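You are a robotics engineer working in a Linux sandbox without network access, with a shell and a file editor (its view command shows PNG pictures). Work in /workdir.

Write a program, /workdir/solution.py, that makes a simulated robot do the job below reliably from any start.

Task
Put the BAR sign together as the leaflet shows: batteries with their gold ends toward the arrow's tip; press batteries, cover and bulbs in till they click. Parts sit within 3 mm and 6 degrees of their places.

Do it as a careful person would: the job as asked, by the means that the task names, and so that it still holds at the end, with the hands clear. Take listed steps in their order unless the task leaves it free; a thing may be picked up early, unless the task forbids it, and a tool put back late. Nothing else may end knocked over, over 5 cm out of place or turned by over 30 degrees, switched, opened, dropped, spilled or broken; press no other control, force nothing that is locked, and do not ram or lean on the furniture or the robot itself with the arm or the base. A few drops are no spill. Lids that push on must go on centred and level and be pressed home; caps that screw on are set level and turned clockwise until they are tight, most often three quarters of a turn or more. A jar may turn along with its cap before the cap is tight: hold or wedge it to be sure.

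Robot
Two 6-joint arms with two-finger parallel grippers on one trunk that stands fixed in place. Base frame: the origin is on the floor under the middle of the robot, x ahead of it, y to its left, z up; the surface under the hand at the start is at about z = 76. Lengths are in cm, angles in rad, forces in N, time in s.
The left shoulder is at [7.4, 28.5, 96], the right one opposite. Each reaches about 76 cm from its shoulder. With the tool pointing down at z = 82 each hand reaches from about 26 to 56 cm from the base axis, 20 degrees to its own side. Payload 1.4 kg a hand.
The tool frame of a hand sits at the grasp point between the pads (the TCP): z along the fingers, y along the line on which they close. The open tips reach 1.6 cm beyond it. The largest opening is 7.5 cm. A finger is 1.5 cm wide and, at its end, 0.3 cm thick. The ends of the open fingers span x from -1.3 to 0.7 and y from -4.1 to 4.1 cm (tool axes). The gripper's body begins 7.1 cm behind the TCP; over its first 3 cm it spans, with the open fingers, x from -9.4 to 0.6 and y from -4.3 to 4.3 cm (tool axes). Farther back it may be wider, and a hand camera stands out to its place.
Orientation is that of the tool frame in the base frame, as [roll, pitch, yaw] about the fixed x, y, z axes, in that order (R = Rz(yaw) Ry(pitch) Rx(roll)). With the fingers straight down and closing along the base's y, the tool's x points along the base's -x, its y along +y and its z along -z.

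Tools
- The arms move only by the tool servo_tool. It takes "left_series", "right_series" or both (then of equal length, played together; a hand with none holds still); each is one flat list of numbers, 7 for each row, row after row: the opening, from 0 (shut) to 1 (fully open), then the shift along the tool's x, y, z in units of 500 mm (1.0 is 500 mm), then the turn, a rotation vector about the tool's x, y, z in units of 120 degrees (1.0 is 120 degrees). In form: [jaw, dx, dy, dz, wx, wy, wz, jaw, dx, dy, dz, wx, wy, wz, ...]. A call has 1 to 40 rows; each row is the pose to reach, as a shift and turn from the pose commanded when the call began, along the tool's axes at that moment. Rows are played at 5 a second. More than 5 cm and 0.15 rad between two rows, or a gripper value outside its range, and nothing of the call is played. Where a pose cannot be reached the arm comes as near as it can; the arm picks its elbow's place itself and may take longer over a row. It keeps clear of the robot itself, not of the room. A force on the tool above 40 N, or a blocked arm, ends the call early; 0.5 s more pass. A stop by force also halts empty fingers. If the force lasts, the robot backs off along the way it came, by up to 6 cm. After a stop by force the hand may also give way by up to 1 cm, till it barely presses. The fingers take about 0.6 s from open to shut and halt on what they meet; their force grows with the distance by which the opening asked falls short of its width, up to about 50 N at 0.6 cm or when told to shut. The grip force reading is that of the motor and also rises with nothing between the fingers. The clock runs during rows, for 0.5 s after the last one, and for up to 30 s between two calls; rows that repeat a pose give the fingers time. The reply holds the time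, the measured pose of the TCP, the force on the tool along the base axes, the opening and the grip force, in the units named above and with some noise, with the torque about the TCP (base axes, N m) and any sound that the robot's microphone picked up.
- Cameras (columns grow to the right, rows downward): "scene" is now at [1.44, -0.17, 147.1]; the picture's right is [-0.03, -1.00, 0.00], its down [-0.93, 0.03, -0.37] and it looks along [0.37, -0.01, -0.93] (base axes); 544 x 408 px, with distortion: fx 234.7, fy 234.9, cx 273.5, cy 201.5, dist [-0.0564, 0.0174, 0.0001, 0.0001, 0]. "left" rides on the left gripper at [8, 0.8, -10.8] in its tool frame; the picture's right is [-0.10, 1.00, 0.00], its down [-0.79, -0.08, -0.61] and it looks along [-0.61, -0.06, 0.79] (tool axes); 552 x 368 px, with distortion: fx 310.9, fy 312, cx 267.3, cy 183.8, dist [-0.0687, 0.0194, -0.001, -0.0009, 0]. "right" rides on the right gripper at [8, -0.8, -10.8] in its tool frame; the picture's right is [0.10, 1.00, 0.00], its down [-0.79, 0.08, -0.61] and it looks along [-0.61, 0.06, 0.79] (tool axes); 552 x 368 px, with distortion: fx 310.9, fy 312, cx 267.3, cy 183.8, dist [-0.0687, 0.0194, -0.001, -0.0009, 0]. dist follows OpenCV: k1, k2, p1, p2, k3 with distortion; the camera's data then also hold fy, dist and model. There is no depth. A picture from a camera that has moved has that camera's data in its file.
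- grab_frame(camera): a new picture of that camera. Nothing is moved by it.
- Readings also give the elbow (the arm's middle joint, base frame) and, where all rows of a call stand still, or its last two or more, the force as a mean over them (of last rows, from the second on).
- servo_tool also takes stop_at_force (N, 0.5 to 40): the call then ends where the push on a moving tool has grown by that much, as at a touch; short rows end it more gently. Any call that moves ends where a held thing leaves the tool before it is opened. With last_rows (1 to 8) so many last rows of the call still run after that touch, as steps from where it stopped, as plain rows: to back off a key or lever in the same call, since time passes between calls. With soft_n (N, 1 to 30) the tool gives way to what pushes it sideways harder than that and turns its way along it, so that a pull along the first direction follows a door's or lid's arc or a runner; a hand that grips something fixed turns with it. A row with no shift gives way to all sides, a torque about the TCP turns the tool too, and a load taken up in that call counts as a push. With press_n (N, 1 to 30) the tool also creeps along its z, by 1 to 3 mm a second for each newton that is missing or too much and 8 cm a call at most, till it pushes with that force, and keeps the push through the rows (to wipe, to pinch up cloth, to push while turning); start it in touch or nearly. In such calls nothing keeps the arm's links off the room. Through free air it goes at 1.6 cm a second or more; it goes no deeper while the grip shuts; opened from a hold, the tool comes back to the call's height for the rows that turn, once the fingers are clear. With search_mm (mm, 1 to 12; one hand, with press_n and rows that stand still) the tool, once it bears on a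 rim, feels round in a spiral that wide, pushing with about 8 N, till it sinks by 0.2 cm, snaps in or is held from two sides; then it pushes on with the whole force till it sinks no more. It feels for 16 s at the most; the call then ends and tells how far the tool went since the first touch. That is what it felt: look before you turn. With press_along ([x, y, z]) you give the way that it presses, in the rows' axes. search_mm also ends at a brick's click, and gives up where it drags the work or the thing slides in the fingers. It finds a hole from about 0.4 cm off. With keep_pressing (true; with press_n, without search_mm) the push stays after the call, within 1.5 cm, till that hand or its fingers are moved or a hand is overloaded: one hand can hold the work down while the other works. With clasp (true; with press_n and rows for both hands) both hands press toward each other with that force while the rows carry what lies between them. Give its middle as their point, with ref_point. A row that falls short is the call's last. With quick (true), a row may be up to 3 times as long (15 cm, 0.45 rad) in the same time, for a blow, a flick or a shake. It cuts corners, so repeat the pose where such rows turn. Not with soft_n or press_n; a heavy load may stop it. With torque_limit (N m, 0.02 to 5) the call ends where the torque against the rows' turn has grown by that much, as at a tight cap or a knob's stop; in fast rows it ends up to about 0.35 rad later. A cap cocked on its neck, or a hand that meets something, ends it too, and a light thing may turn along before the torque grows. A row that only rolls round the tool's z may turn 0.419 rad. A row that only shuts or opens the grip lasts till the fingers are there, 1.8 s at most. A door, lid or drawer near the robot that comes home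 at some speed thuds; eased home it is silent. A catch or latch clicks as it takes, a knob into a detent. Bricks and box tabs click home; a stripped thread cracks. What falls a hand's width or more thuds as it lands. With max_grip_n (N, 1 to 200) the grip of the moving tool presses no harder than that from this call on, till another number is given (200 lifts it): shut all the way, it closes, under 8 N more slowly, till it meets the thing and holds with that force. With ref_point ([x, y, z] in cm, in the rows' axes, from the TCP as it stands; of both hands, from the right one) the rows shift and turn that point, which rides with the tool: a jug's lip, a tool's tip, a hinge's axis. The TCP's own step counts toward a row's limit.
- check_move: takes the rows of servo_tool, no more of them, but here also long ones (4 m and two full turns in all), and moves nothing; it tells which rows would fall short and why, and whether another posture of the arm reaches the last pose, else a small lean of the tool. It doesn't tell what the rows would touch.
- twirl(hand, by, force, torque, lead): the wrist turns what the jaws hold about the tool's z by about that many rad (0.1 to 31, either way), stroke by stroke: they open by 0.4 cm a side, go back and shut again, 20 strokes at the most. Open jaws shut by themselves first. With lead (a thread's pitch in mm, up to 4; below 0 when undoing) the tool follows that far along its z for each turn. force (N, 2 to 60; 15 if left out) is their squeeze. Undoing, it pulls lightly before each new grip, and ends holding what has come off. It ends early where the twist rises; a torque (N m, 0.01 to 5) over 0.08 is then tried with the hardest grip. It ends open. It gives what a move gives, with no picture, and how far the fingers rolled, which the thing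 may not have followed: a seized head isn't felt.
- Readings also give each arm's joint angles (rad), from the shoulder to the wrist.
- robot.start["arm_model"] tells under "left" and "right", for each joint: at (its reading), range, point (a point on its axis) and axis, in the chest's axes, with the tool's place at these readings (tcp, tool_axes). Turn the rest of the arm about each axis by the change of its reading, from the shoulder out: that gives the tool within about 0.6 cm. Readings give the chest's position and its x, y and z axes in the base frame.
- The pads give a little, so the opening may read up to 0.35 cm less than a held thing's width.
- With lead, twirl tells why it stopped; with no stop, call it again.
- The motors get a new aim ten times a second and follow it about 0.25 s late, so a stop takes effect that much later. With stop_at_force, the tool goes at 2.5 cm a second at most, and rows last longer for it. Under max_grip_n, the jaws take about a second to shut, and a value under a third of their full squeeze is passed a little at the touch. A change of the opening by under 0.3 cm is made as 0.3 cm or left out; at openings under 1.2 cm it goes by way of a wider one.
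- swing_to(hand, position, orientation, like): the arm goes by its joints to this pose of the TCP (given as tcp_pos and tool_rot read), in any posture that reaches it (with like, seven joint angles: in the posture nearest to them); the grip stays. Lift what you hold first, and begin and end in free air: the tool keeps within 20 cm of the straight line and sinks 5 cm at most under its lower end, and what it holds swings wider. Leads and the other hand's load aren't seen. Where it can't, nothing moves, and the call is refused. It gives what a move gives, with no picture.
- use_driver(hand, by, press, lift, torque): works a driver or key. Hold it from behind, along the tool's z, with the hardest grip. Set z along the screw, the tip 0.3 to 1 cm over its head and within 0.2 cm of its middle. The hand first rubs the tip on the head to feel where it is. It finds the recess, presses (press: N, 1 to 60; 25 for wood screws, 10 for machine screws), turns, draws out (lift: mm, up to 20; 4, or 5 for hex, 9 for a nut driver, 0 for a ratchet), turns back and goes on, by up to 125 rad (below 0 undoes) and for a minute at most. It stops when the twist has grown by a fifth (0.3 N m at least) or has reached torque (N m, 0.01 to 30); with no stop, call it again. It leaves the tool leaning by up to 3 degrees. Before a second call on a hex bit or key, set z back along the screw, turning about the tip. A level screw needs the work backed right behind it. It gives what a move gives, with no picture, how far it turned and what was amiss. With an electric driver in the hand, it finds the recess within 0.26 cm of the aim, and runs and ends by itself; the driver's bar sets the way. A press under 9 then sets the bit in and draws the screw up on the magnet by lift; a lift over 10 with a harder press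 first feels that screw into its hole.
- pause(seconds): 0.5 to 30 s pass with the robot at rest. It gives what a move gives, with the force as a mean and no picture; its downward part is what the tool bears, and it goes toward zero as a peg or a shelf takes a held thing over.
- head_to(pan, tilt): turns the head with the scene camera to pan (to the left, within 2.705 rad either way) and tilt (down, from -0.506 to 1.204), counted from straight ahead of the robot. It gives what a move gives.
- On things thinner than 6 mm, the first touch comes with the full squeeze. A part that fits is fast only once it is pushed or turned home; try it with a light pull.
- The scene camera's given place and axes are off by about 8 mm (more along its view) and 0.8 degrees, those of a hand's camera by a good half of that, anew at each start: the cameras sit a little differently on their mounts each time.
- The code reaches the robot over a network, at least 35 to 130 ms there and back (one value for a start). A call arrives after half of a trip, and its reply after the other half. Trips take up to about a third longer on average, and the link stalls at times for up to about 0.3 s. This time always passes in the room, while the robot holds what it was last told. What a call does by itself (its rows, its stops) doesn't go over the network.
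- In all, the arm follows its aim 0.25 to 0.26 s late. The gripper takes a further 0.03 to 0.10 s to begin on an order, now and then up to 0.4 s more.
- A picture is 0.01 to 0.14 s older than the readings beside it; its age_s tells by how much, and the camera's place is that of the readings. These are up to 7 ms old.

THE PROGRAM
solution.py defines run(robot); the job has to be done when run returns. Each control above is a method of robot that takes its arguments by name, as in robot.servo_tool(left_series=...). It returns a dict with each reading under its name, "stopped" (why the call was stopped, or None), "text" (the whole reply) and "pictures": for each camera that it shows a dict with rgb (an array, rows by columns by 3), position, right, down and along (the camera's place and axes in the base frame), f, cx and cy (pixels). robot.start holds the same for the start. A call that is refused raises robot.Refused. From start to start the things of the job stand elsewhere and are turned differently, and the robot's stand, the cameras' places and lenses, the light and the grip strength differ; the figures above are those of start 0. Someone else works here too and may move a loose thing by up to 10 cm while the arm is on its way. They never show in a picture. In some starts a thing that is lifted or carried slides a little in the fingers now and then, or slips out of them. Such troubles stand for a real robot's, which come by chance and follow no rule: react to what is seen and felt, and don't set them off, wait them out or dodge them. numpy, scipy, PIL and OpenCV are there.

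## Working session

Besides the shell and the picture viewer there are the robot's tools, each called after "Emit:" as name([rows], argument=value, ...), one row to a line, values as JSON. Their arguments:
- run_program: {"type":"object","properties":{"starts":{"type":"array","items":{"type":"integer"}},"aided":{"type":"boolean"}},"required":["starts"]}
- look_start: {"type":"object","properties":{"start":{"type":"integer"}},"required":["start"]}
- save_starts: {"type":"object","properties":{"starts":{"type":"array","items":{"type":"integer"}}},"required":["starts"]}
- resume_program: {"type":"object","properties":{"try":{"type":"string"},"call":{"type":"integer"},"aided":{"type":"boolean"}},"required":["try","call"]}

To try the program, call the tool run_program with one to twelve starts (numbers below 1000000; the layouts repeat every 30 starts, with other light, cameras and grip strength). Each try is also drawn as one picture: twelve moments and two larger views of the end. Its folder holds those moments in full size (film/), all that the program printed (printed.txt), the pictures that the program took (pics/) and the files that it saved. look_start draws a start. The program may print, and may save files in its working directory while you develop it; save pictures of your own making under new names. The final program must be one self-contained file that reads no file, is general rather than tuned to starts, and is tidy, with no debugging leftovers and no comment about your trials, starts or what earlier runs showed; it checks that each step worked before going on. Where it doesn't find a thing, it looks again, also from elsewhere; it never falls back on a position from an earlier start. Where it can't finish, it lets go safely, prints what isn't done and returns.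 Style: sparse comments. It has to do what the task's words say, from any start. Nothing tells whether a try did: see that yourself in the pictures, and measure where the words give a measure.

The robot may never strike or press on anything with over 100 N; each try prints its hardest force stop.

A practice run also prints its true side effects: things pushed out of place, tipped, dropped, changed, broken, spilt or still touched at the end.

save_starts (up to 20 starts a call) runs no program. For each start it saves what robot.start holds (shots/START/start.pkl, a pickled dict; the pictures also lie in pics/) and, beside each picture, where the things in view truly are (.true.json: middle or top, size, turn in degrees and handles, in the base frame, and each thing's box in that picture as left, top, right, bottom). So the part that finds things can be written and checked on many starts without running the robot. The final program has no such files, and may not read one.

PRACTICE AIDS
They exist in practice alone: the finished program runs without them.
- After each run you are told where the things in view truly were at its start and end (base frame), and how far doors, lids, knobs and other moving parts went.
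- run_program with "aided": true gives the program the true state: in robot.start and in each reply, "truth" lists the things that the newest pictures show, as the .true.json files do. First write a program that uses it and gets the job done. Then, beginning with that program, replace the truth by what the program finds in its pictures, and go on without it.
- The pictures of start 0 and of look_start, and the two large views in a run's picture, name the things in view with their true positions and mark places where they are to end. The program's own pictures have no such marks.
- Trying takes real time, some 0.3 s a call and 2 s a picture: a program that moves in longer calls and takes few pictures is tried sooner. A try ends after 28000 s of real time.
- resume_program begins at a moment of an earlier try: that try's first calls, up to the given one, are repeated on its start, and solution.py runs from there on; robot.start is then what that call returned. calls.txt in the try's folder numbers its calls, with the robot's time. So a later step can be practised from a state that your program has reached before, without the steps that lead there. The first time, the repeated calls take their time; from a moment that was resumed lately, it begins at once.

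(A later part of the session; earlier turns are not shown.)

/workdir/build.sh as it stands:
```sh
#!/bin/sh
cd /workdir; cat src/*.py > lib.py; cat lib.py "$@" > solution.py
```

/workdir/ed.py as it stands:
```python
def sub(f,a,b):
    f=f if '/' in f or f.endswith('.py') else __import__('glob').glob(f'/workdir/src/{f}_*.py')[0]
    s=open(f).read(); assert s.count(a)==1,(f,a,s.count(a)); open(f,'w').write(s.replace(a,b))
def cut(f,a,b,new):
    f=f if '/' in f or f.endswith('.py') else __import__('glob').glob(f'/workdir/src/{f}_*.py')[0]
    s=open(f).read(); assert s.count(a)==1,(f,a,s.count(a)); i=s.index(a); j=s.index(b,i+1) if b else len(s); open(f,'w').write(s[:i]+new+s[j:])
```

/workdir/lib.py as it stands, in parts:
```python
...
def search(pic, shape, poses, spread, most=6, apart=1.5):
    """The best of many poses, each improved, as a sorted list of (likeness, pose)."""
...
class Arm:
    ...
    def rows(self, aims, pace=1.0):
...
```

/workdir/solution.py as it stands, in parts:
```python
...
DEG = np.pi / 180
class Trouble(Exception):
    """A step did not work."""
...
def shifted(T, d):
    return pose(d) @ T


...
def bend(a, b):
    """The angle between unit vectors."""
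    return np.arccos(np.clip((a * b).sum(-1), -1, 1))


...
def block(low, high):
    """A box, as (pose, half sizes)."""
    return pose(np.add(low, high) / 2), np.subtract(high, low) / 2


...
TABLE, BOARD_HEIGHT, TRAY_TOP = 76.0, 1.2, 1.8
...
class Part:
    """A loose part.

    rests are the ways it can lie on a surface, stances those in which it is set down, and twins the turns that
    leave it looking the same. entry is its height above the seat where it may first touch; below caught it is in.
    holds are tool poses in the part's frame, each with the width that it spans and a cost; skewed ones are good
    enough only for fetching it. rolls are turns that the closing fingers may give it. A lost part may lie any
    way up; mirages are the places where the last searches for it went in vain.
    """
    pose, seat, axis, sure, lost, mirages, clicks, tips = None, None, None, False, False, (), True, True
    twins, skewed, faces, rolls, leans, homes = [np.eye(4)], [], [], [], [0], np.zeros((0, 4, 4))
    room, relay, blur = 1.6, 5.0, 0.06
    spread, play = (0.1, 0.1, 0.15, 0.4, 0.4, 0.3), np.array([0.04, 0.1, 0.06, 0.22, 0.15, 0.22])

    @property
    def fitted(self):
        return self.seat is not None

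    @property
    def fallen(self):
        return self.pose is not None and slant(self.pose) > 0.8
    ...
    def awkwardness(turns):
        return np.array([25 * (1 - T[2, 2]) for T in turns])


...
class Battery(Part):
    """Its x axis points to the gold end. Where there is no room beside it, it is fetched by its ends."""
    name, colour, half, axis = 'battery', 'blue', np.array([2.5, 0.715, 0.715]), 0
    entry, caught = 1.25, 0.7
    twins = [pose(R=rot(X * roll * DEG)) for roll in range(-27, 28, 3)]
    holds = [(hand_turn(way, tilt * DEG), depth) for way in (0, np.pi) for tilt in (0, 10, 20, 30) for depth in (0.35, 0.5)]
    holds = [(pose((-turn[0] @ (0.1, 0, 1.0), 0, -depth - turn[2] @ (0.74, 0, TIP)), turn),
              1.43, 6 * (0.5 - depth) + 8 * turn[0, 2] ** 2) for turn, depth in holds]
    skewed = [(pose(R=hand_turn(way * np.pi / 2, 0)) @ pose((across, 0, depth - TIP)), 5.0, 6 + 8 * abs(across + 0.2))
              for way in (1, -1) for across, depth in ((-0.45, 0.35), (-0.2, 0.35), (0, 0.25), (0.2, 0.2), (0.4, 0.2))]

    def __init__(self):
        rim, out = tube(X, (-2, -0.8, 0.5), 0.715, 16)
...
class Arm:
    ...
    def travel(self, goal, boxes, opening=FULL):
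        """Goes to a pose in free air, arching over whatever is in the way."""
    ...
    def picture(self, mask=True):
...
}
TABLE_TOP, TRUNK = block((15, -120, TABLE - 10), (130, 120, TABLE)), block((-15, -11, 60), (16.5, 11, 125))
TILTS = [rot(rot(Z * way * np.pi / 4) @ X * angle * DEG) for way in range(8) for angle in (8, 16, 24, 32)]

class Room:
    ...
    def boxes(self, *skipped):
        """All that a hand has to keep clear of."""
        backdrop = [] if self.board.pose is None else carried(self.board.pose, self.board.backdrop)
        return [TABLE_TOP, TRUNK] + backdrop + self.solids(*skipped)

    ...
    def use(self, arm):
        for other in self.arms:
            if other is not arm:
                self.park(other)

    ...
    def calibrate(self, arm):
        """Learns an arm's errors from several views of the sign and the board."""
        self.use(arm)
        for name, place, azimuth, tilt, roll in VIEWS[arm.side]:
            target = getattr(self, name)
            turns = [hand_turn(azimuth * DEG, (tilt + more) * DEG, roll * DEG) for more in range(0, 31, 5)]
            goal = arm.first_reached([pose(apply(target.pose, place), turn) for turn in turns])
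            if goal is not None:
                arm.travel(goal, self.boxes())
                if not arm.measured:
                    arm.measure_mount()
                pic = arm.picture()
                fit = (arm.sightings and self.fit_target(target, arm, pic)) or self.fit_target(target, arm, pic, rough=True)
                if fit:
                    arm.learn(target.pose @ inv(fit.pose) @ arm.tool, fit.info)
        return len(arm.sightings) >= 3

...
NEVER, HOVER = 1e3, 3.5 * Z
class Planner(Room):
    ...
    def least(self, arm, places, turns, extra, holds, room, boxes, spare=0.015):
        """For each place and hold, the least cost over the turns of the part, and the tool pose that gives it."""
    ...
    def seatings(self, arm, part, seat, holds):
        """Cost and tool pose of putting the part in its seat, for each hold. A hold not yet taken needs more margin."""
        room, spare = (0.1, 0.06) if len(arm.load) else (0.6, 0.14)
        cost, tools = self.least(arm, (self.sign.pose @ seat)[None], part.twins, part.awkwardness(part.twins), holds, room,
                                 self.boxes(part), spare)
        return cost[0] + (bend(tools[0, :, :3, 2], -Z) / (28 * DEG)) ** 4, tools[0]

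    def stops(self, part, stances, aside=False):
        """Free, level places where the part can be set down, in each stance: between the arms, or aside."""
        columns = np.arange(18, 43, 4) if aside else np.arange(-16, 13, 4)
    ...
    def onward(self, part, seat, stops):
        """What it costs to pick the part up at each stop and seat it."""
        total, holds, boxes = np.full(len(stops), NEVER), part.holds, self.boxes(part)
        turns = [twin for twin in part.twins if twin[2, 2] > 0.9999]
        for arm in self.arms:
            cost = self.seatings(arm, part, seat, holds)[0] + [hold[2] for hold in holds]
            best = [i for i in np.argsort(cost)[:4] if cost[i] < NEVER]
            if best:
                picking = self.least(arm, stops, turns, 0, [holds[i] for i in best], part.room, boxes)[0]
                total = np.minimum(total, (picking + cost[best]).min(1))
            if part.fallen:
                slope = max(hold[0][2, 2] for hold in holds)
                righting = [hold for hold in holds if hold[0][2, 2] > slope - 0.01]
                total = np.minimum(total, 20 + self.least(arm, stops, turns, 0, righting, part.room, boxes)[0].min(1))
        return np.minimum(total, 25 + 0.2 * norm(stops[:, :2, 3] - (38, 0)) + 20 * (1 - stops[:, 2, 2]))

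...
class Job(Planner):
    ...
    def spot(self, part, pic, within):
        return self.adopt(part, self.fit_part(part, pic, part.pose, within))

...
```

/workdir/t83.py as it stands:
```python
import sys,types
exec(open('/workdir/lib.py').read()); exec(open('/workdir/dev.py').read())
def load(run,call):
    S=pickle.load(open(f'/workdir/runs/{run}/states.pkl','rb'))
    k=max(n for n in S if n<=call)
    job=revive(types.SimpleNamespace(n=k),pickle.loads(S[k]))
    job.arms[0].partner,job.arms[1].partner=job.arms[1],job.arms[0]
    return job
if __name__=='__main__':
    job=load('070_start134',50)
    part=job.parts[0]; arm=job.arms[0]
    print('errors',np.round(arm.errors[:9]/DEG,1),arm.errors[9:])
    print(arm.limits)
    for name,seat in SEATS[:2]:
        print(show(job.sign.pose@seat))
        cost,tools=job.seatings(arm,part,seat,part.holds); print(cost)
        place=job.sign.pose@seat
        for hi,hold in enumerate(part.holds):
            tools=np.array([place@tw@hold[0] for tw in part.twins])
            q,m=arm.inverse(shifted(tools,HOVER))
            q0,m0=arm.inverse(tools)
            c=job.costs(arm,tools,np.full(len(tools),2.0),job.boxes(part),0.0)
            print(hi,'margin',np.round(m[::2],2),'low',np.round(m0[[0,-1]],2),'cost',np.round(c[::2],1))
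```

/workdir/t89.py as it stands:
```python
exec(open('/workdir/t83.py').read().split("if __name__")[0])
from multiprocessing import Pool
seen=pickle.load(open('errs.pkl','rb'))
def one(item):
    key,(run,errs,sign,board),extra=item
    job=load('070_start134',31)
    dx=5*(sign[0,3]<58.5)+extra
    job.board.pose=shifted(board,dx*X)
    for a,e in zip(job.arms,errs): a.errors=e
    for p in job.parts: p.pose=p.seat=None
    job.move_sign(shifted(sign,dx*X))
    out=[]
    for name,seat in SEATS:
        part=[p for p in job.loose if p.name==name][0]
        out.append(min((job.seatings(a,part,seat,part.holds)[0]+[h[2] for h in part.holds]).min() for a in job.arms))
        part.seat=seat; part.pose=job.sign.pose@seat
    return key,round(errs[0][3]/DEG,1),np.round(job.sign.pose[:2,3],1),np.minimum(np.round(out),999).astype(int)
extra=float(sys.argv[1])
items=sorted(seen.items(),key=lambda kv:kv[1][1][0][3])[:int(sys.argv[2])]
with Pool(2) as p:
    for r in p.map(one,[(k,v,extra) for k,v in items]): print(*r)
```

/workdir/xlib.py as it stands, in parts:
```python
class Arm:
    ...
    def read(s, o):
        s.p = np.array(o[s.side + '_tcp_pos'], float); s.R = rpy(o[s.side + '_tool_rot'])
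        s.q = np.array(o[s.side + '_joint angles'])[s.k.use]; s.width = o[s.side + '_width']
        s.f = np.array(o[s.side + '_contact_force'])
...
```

```bash
cd /workdir && cat > t90.py <<'EOF'
import glob,re,numpy as np
n=0; rows=[]
for f in sorted(glob.glob('runs/0[3-9]*/out.txt')):
    if int(f[5:8])<34: continue
    L=open(f).read().split('ADVANCE')
    for seg in L:
        if not seg.startswith(' battery'): continue
        pl=re.search(r'plan battery (\S+) (\w+) tilt (\d+) span \S+ direct True',seg)
        if not pl: continue
        obs=[(np.array(m.group(1).split(),float),np.array(m.group(2).split(),float)) for m in re.finditer(r'obs \[([^\]]*)\] \[([^\]]*)\]',seg)]
        low=[o for o in obs if o[0][2]<1.25]
        if not low: continue
        far='1.49]' in seg[:30] and '-1.49' not in seg[:30]
        rows.append((f[5:-8],far,pl.group(1),pl.group(3),len(low),low))
print(len(rows),np.bincount([r[4] for r in rows]))
for r in rows:
    if r[4]>1: print(*r[:5],' | '.join(f'{o[0]} {o[1]}' for o in r[5][:4]))
print([ (r[2],r[3],r[4]) for r in rows if int(r[3])>=24])
EOF
python3 t90.py
```

```text
57 [ 0 56  1]
035_start75 False 6.4 10 2 [ 0.13 -0.09  1.18] [-0.1  0.6 -0.1] | [-0.05  0.13  0.42] [ 0.5  0.4 -0.1]
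[('20.4', '30', 1), ('6.8', '28', 1), ('12.4', '26', 1)]
```

```bash
cd /workdir && python3 - <<'EOF'
from ed import sub
sub('f',"""TABLE_TOP, TRUNK = block((15, -120, TABLE - 10), (130, 120, TABLE)), block((-15, -11, 60), (16.5, 11, 125))
""","""TABLE_TOP = block((15, -120, TABLE - 10), (130, 120, TABLE))
TRUNK, SHOULDERS = block((-15, -11, 60), (16.5, 11, 125)), block((-15, -38, 60), (16.5, 38, 88))
""")
sub('f',"[TABLE_TOP, TRUNK] + backdrop","[TABLE_TOP, TRUNK, SHOULDERS] + backdrop")
sub('g','''for each hold. A hold not yet taken needs more margin."""
        room, spare = (0.1, 0.06) if len(arm.load) else (0.6, 0.14)
        cost, tools = self.least(arm, (self.sign.pose @ seat)[None], part.twins, part.awkwardness(part.twins), holds, room,
                                 self.boxes(part), spare)
        return cost[0] + (bend(tools[0, :, :3, 2], -Z) / (28 * DEG)) ** 4, tools[0]
''','''for each hold. A hold not yet taken needs more margin."""
        room, spare = (0.1, 0.06) if len(arm.load) else (0.6, 0.14)
        places = np.array([shifted(self.sign.pose @ seat, short * Z) for short in part.shortfalls])
        cost, tools = self.least(arm, places, part.twins, part.awkwardness(part.twins), holds, room, self.boxes(part), spare)
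        cost += (bend(tools[..., :3, 2], -Z) / (28 * DEG)) ** 4 + 28 * part.shortfalls[:, None]
        tools[..., 2, 3] -= part.shortfalls[:, None]
        return cost.min(0), tools[cost.argmin(0), np.arange(len(holds))]
''')
sub('d',"""    way up; mirages are the places where the last searches for it went in vain.
""","""    way up; mirages are the places where the last searches for it went in vain. shortfalls are heights above the
    seat from which a new grip can take it home, should the fingertips touch bottom first.
""")
sub('d',"""    room, relay, blur = 1.6, 5.0, 0.06
""","""    room, relay, blur, shortfalls = 1.6, 5.0, 0.06, np.zeros(1)
""")
sub('d',"""    entry, caught = 1.25, 0.7
""","""    entry, caught, blur, shortfalls = 1.25, 0.7, 0.1, np.array([0, 0.25])
""")
sub('g','''        """What it costs to pick the part up at each stop and seat it."""
        total, holds, boxes = np.full(len(stops), NEVER), part.holds, self.boxes(part)
''','''        """What it costs to pick the part up at each stop and seat it. Handing it on once more is the last resort."""
        total, holds, boxes = np.full(len(stops), NEVER), part.holds, self.boxes(part)
        detour = 20 + 5 * len(self.shunned)
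''')
sub('g',"total = np.minimum(total, 20 + self.least(","total = np.minimum(total, detour + self.least(")
sub('g',"return np.minimum(total, 25 + 0.2 *","return np.minimum(total, detour + 5 + 0.2 *")
sub('h','''        self.use(arm)
        arm.travel(shifted(tool, HOVER), self.boxes(), opening)
        before = part.pose
        if not self.spot(part, arm.picture(), 1.5):
            self.shunned += (tool,)
            raise Trouble(f'the {part.name} is not where it was')
''','''        self.use(arm)
        self.shunned += (tool,)
        arm.travel(shifted(tool, HOVER), self.boxes(), opening)
        before = part.pose
        if not self.spot(part, arm.picture(), 1.5):
            raise Trouble(f'the {part.name} is not where it was')
        self.shunned = self.shunned[:-1]
''')
EOF
./build.sh; awk 'length>130' solution.py; grep -n "def bend" -A4 solution.py; python3 t89.py 0 10; python3 t89.py 1 10;  python3 t89.py 2 6
```

```text
77:def bend(a, b):
78-    """The angle between unit vectors."""
79-    return np.arccos(np.clip((a * b).sum(-1), -1, 1))
80-
81-
134 -8.2 [60.5 12.1] [14  7  4  5  7 10  9  7  2 19  6  5  3  1]
74 -7.8 [60.9  8.4] [13  7  4  5  7 10  9  7  2 19  7  5  3  1]
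44 -6.8 [61.  10.2] [13  7  4  5  7 10  9  7  2 19  6  5  3  1]
104 -6.7 [61.2 11.4] [14  7  4  5  7 10  9  7  2 19  6  5  3  1]
17 -5.7 [59.1 14.9] [13  7  4  4  6  7  7  6  1 14  6  7  2  1]
77 -5.4 [60.1 15.3] [12  7  4  4  6  7  7  6  1 14  6  7  2  1]
14 -5.3 [60.1  9.8] [14  8  4  5  8 10 10  7  2 19  7  5  3  1]
47 -3.9 [59.7 14.9] [14  7  4  4  6  7  7  6  1 14  6  7  2  1]
24 -3.6 [58.9 14.9] [11  7  4  4  6  7  7  6  1 14  6  7  2  1]
11 -3.4 [61.3 21.5] [12  7  4  4  5  6  6  4  1 10  5  6  1  1]
134 -8.2 [61.5 12.1] [15  9  5  5  8 10 11  8  2 20  8  6  4  1]
74 -7.8 [61.9  8.4] [15  9  5  5  8 11 11  9  2 21  8  6  4  1]
44 -6.8 [62.  10.2] [15  9  5  5  8 11 11  8  2 20  8  6  4  1]
104 -6.7 [62.2 11.4] [15  9  5  5  8 11 11  8  2 20  8  6  4  1]
17 -5.7 [60.1 14.9] [ 14   9   4   4   7   8   9   7   1 999   7   9   2   1]
77 -5.4 [61.1 15.3] [14  9  4  4  7  8  9  7  1 16  7  9  2  1]
14 -5.3 [61.1  9.8] [15  9  5  5  8 11 11  8  2 20  9  6  4  1]
47 -3.9 [60.7 14.9] [ 14   9   4   4   7   8   9   7   1 999   7   9   2   1]
24 -3.6 [59.9 14.9] [14  8  4  4  7  8  9  6  1 15  6  8  2  1]
11 -3.4 [62.3 21.5] [14  8  4  4  6  7  7  4  1 12  6  6  1  1]
134 -8.2 [62.5 12.1] [ 16  10   5   6   9  11  13   9   2 999   9   6   4   1]
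74 -7.8 [62.9  8.4] [ 16  10   5   6   9  11  13   9   2 999   9   6   4   1]
44 -6.8 [63.  10.2] [ 16  10   5   6   9  11  13   9   2 999   9   6   4   1]
104 -6.7 [63.2 11.4] [ 16  10   5   6   9  11  13   9   2 999   9   6   4   1]
17 -5.7 [61.1 14.9] [ 16  10   5   5   7   9  10   9   2 999   9   9   3   1]
77 -5.4 [62.1 15.3] [ 16  10   5   5   7   9  10   8   2 999   8   9   3   1]
```

```bash
cd /workdir && ./build.sh && cp solution.py solution_072.py && rm -rf src_bak_072 && cp -r src src_bak_072 && wc solution.py && python3 -c "import ast;ast.parse(open('solution.py').read())" && diff solution_068.py solution.py
```

```text
  1991  13170 100085 solution.py
636c636,637
<     way up; mirages are the places where the last searches for it went in vain.
---
>     way up; mirages are the places where the last searches for it went in vain. shortfalls are heights above the
>     seat from which a new grip can take it home, should the fingertips touch bottom first.
640c641
<     room, relay, blur = 1.6, 5.0, 0.06
---
>     room, relay, blur, shortfalls = 1.6, 5.0, 0.06, np.zeros(1)
753c754
<     entry, caught = 1.25, 0.7
---
>     entry, caught, blur, shortfalls = 1.25, 0.7, 0.1, np.array([0, 0.25])
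1159c1160,1161
< TABLE_TOP, TRUNK = block((15, -120, TABLE - 10), (130, 120, TABLE)), block((-15, -11, 60), (16.5, 11, 125))
---
> TABLE_TOP = block((15, -120, TABLE - 10), (130, 120, TABLE))
> TRUNK, SHOULDERS = block((-15, -11, 60), (16.5, 11, 125)), block((-15, -38, 60), (16.5, 38, 88))
1188c1190
<         return [TABLE_TOP, TRUNK] + backdrop + self.solids(*skipped)
---
>         return [TABLE_TOP, TRUNK, SHOULDERS] + backdrop + self.solids(*skipped)
1424,1426c1426,1430
<         cost, tools = self.least(arm, (self.sign.pose @ seat)[None], part.twins, part.awkwardness(part.twins), holds, room,
<                                  self.boxes(part), spare)
<         return cost[0] + (bend(tools[0, :, :3, 2], -Z) / (28 * DEG)) ** 4, tools[0]
---
>         places = np.array([shifted(self.sign.pose @ seat, short * Z) for short in part.shortfalls])
>         cost, tools = self.least(arm, places, part.twins, part.awkwardness(part.twins), holds, room, self.boxes(part), spare)
>         cost += (bend(tools[..., :3, 2], -Z) / (28 * DEG)) ** 4 + 28 * part.shortfalls[:, None]
>         tools[..., 2, 3] -= part.shortfalls[:, None]
>         return cost.min(0), tools[cost.argmin(0), np.arange(len(holds))]
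1439c1443
<         """What it costs to pick the part up at each stop and seat it."""
---
>         """What it costs to pick the part up at each stop and seat it. Handing it on once more is the last resort."""
1440a1445
>         detour = 20 + 5 * len(self.shunned)
1451,1452c1456,1457
<                 total = np.minimum(total, 20 + self.least(arm, stops, turns, 0, righting, part.room, boxes)[0].min(1))
<         return np.minimum(total, 25 + 0.2 * norm(stops[:, :2, 3] - (38, 0)) + 20 * (1 - stops[:, 2, 2]))
---
>                 total = np.minimum(total, detour + self.least(arm, stops, turns, 0, righting, part.room, boxes)[0].min(1))
>         return np.minimum(total, detour + 5 + 0.2 * norm(stops[:, :2, 3] - (38, 0)) + 20 * (1 - stops[:, 2, 2]))
1616a1622
>         self.shunned += (tool,)
1620d1625
<             self.shunned += (tool,)
1621a1627
>         self.shunned = self.shunned[:-1]
```

Emit:
run_program(starts=[133,134])

```text
start 133: the program ran to its end; ended at 824 s after 479 calls; force stops 0; side effects: none; picture: runs/072_start133/film.png
truly, at the start (base frame, cm): cream letter tile middle [58.8, -19.8, 78.2], turned 132.0 degrees; yellow letter tile middle [67.2, -31.0, 78.2], turned -88.0 degrees; teal letter tile middle [46.0, -44.9, 77.9], turned 90.0 degrees; yellow globe bulb middle [43.9, -21.5, 79.9], turned -90.0 degrees; yellow globe bulb middle [49.7, -21.5, 79.9], turned -90.0 degrees; white globe bulb middle [43.9, -33.5, 79.9], turned -90.0 degrees; white globe bulb middle [49.7, -33.5, 79.9], turned -90.0 degrees; yellow globe bulb middle [49.7, -27.5, 79.9], turned -90.0 degrees; yellow globe bulb middle [49.7, -39.5, 79.9], turned -90.0 degrees; white globe bulb middle [43.9, -39.5, 79.9], turned -90.0 degrees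; yellow globe bulb middle [43.9, -27.5, 79.9], turned -90.0 degrees; battery middle [41.9, 12.0, 77.9], turned -108.0 degrees; battery middle [37.9, 28.1, 76.7], turned -129.0 degrees; battery cover middle [65.0, -41.2, 78.2], turned -6.0 degrees; blunt pencil middle [42.5, -65.1, 76.4], turned -91.0 degrees; arrow sign middle [56.0, 14.9, 78.8], turned -90.0 degrees
truly, at the end (base frame, cm): cream letter tile middle [55.9, 20.9, 80.0], turned -90.0 degrees; yellow letter tile middle [56.0, 15.5, 80.0], turned -90.0 degrees; teal letter tile middle [55.9, 10.1, 80.0], turned -90.0 degrees; yellow globe bulb middle [62.0, 5.5, 81.2], turned -29.0 degrees; yellow globe bulb middle [56.0, 0.1, 81.2], turned -75.0 degrees; white globe bulb middle [61.0, 15.1, 81.2], turned -29.0 degrees; white globe bulb middle [51.0, 15.1, 81.2], turned 0.0 degrees; yellow globe bulb middle [50.0, 5.5, 81.2], turned -45.0 degrees; yellow globe bulb middle [51.0, 23.6, 81.2], turned -1.0 degrees; white globe bulb middle [56.0, 4.9, 81.2], turned 1.0 degrees; yellow globe bulb middle [61.0, 23.6, 81.2], turned -1.0 degrees; battery cover middle [56.0, 28.4, 80.1], turned 90.0 degrees; teal t-shirt middle [29.1, 68.9, 79.1], its own corners (two of the hem, then the upper outer ends) [[25.9, 67.8, 76.9], [28.5, 67.1, 76.1], [34.9, 60.3, 76.1], [26.4, 78.9, 76.2]], the middle of its top edge [33.5, 70.6, 76.2], 21% lying open; blunt pencil middle [42.5, -65.1, 76.4], turned -91.0 degrees; blunt pencil middle [44.7, -65.1, 76.4], turned -90.0 degrees; folded booklet middle [51.0, 58.0, 76.1], turned 5.0 degrees
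truly, parts that move: coin tube rack slides from 0 (shut) to 40 (open) mm: -0 at the start, -0 to -0 on the way, -0 at the end; coin sorter crank turns from 0 (shut) to 360 (open) degrees: -0 at the start, -0 to -0 on the way, -0 at the end
Trying again: the battery is not where it was.
The sign is assembled.

start 134: the program ran to its end; ended at 1019 s after 614 calls; force stops 0; side effects: none; picture: runs/072_start134/film.png
truly, at the start (base frame, cm): cream letter tile middle [60.8, -34.2, 78.2], turned 110.0 degrees; yellow letter tile middle [60.5, -24.7, 78.2], turned 66.0 degrees; teal letter tile middle [55.8, -50.1, 77.9], turned -101.0 degrees; yellow globe bulb middle [48.9, -26.5, 79.9], turned -90.0 degrees; yellow globe bulb middle [54.7, -26.5, 79.9], turned -90.0 degrees; white globe bulb middle [48.9, -38.5, 79.9], turned -90.0 degrees; white globe bulb middle [54.7, -38.5, 79.9], turned -90.0 degrees; yellow globe bulb middle [54.7, -32.5, 79.9], turned -90.0 degrees; yellow globe bulb middle [54.7, -44.5, 79.9], turned -90.0 degrees; white globe bulb middle [48.9, -44.5, 79.9], turned -90.0 degrees; yellow globe bulb middle [48.9, -32.5, 79.9], turned -90.0 degrees; battery middle [42.7, 8.6, 76.7], turned -146.0 degrees; battery middle [43.0, 15.4, 76.7], turned 47.0 degrees; battery cover middle [71.3, -42.0, 78.2], turned -90.0 degrees; green project board middle [60.5, -10.5, 77.5], turned -90.0 degrees; arrow sign middle [61.0, 9.9, 78.8], turned -90.0 degrees
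truly, at the end (base frame, cm): cream letter tile middle [60.9, 15.9, 80.0], turned -90.0 degrees; yellow letter tile middle [60.9, 10.5, 80.0], turned -90.0 degrees; teal letter tile middle [60.9, 5.1, 80.0], turned -90.0 degrees; yellow globe bulb middle [65.9, 18.6, 81.2], turned -14.0 degrees; yellow globe bulb middle [54.9, 0.5, 81.2], turned -44.0 degrees; white globe bulb middle [65.9, 10.1, 81.2], turned 15.0 degrees; white globe bulb middle [55.9, 10.1, 81.2], turned -14.0 degrees; yellow globe bulb middle [55.9, 18.6, 81.2], turned 0.0 degrees; yellow globe bulb middle [66.9, 0.5, 81.2], turned 14.0 degrees; white globe bulb middle [60.9, -0.1, 81.2], turned -15.0 degrees; yellow globe bulb middle [60.9, -4.9, 81.2], turned -45.0 degrees; battery cover middle [60.9, 23.4, 80.1], turned -90.0 degrees; teal t-shirt middle [34.1, 63.9, 79.1], its own corners (two of the hem, then the upper outer ends) [[30.9, 62.8, 76.9], [33.5, 62.2, 76.1], [39.9, 55.3, 76.1], [31.4, 73.9, 76.2]], the middle of its top edge [38.4, 65.6, 76.2], 21% lying open; blunt pencil middle [47.5, -70.1, 76.4], turned -91.0 degrees; folded booklet middle [56.0, 53.0, 76.1], turned 5.0 degrees; blunt pencil middle [49.7, -70.1, 76.4], turned -90.0 degrees
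truly, parts that move: top left desk drawer slides from 0 (shut) to 297 (open) mm: 0 at the start, 0 to 0 on the way, 0 at the end; coin tube rack slides from 0 (shut) to 40 (open) mm: -0 at the start, -0 to -0 on the way, -0 at the end; coin sorter crank turns from 0 (shut) to 360 (open) degrees: -0 at the start, -0 to -0 on the way, -0 at the end; top right desk drawer slides from 0 (shut) to 297 (open) mm: 0 at the start, 0 to 0 on the way, 0 at the end
Trying again: the tile R does not go in.
The sign is assembled.
```

```bash
cd /workdir && cat batt.py && python3 batt.py 072
```

```text
# python3 batt.py RUN : the holder just before the cover goes on, seen from above (arrow's tip to the right)
import sys,glob,json,os,cv2,numpy as np
ims=[]
for d in sorted(glob.glob(f'/workdir/runs/{sys.argv[1]}_start*')):
    fs=[f for f in sorted(glob.glob(d+'/pics/*.json')) if 'true' not in f]
    J=[json.load(open(f)) for f in fs]
    rights=[i for i,f in enumerate(fs) if 'right' in f and int(os.path.basename(f)[:3])>45]
    i=max(k for k in range(rights[0]) if 'left' in fs[k]); j=J[i]
    im=cv2.imread(fs[i][:-5]+'.png'); p,r,dn,al=(np.array(j[k]) for k in ('position','right','down','along'))
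    tcp=p+15.5*(al+0.0*dn); c=p+al*(79.5-p[2])/al[2]
    u,v=np.meshgrid(np.linspace(-8,8,300),np.linspace(-6,6,225))
    Q=np.stack([c[0]-v,c[1]-u,0*u+80.3],-1)-p
    x=Q@r/(Q@al)*j['f']+j['cx']; y=Q@dn/(Q@al)*j['f']+j['cy']
    o=cv2.remap(im,x.astype('f4'),y.astype('f4'),cv2.INTER_CUBIC); o=(255*(o/255.)**.75).astype('u1')
    cv2.putText(o,d.split('start')[-1],(4,18),0,.6,(0,255,255),2); ims.append(o)
while len(ims)%5: ims.append(ims[0]*0)
cv2.imwrite('/workdir/v/a.png',np.vstack([np.hstack(ims[i:i+5]) for i in range(0,len(ims),5)]))
```

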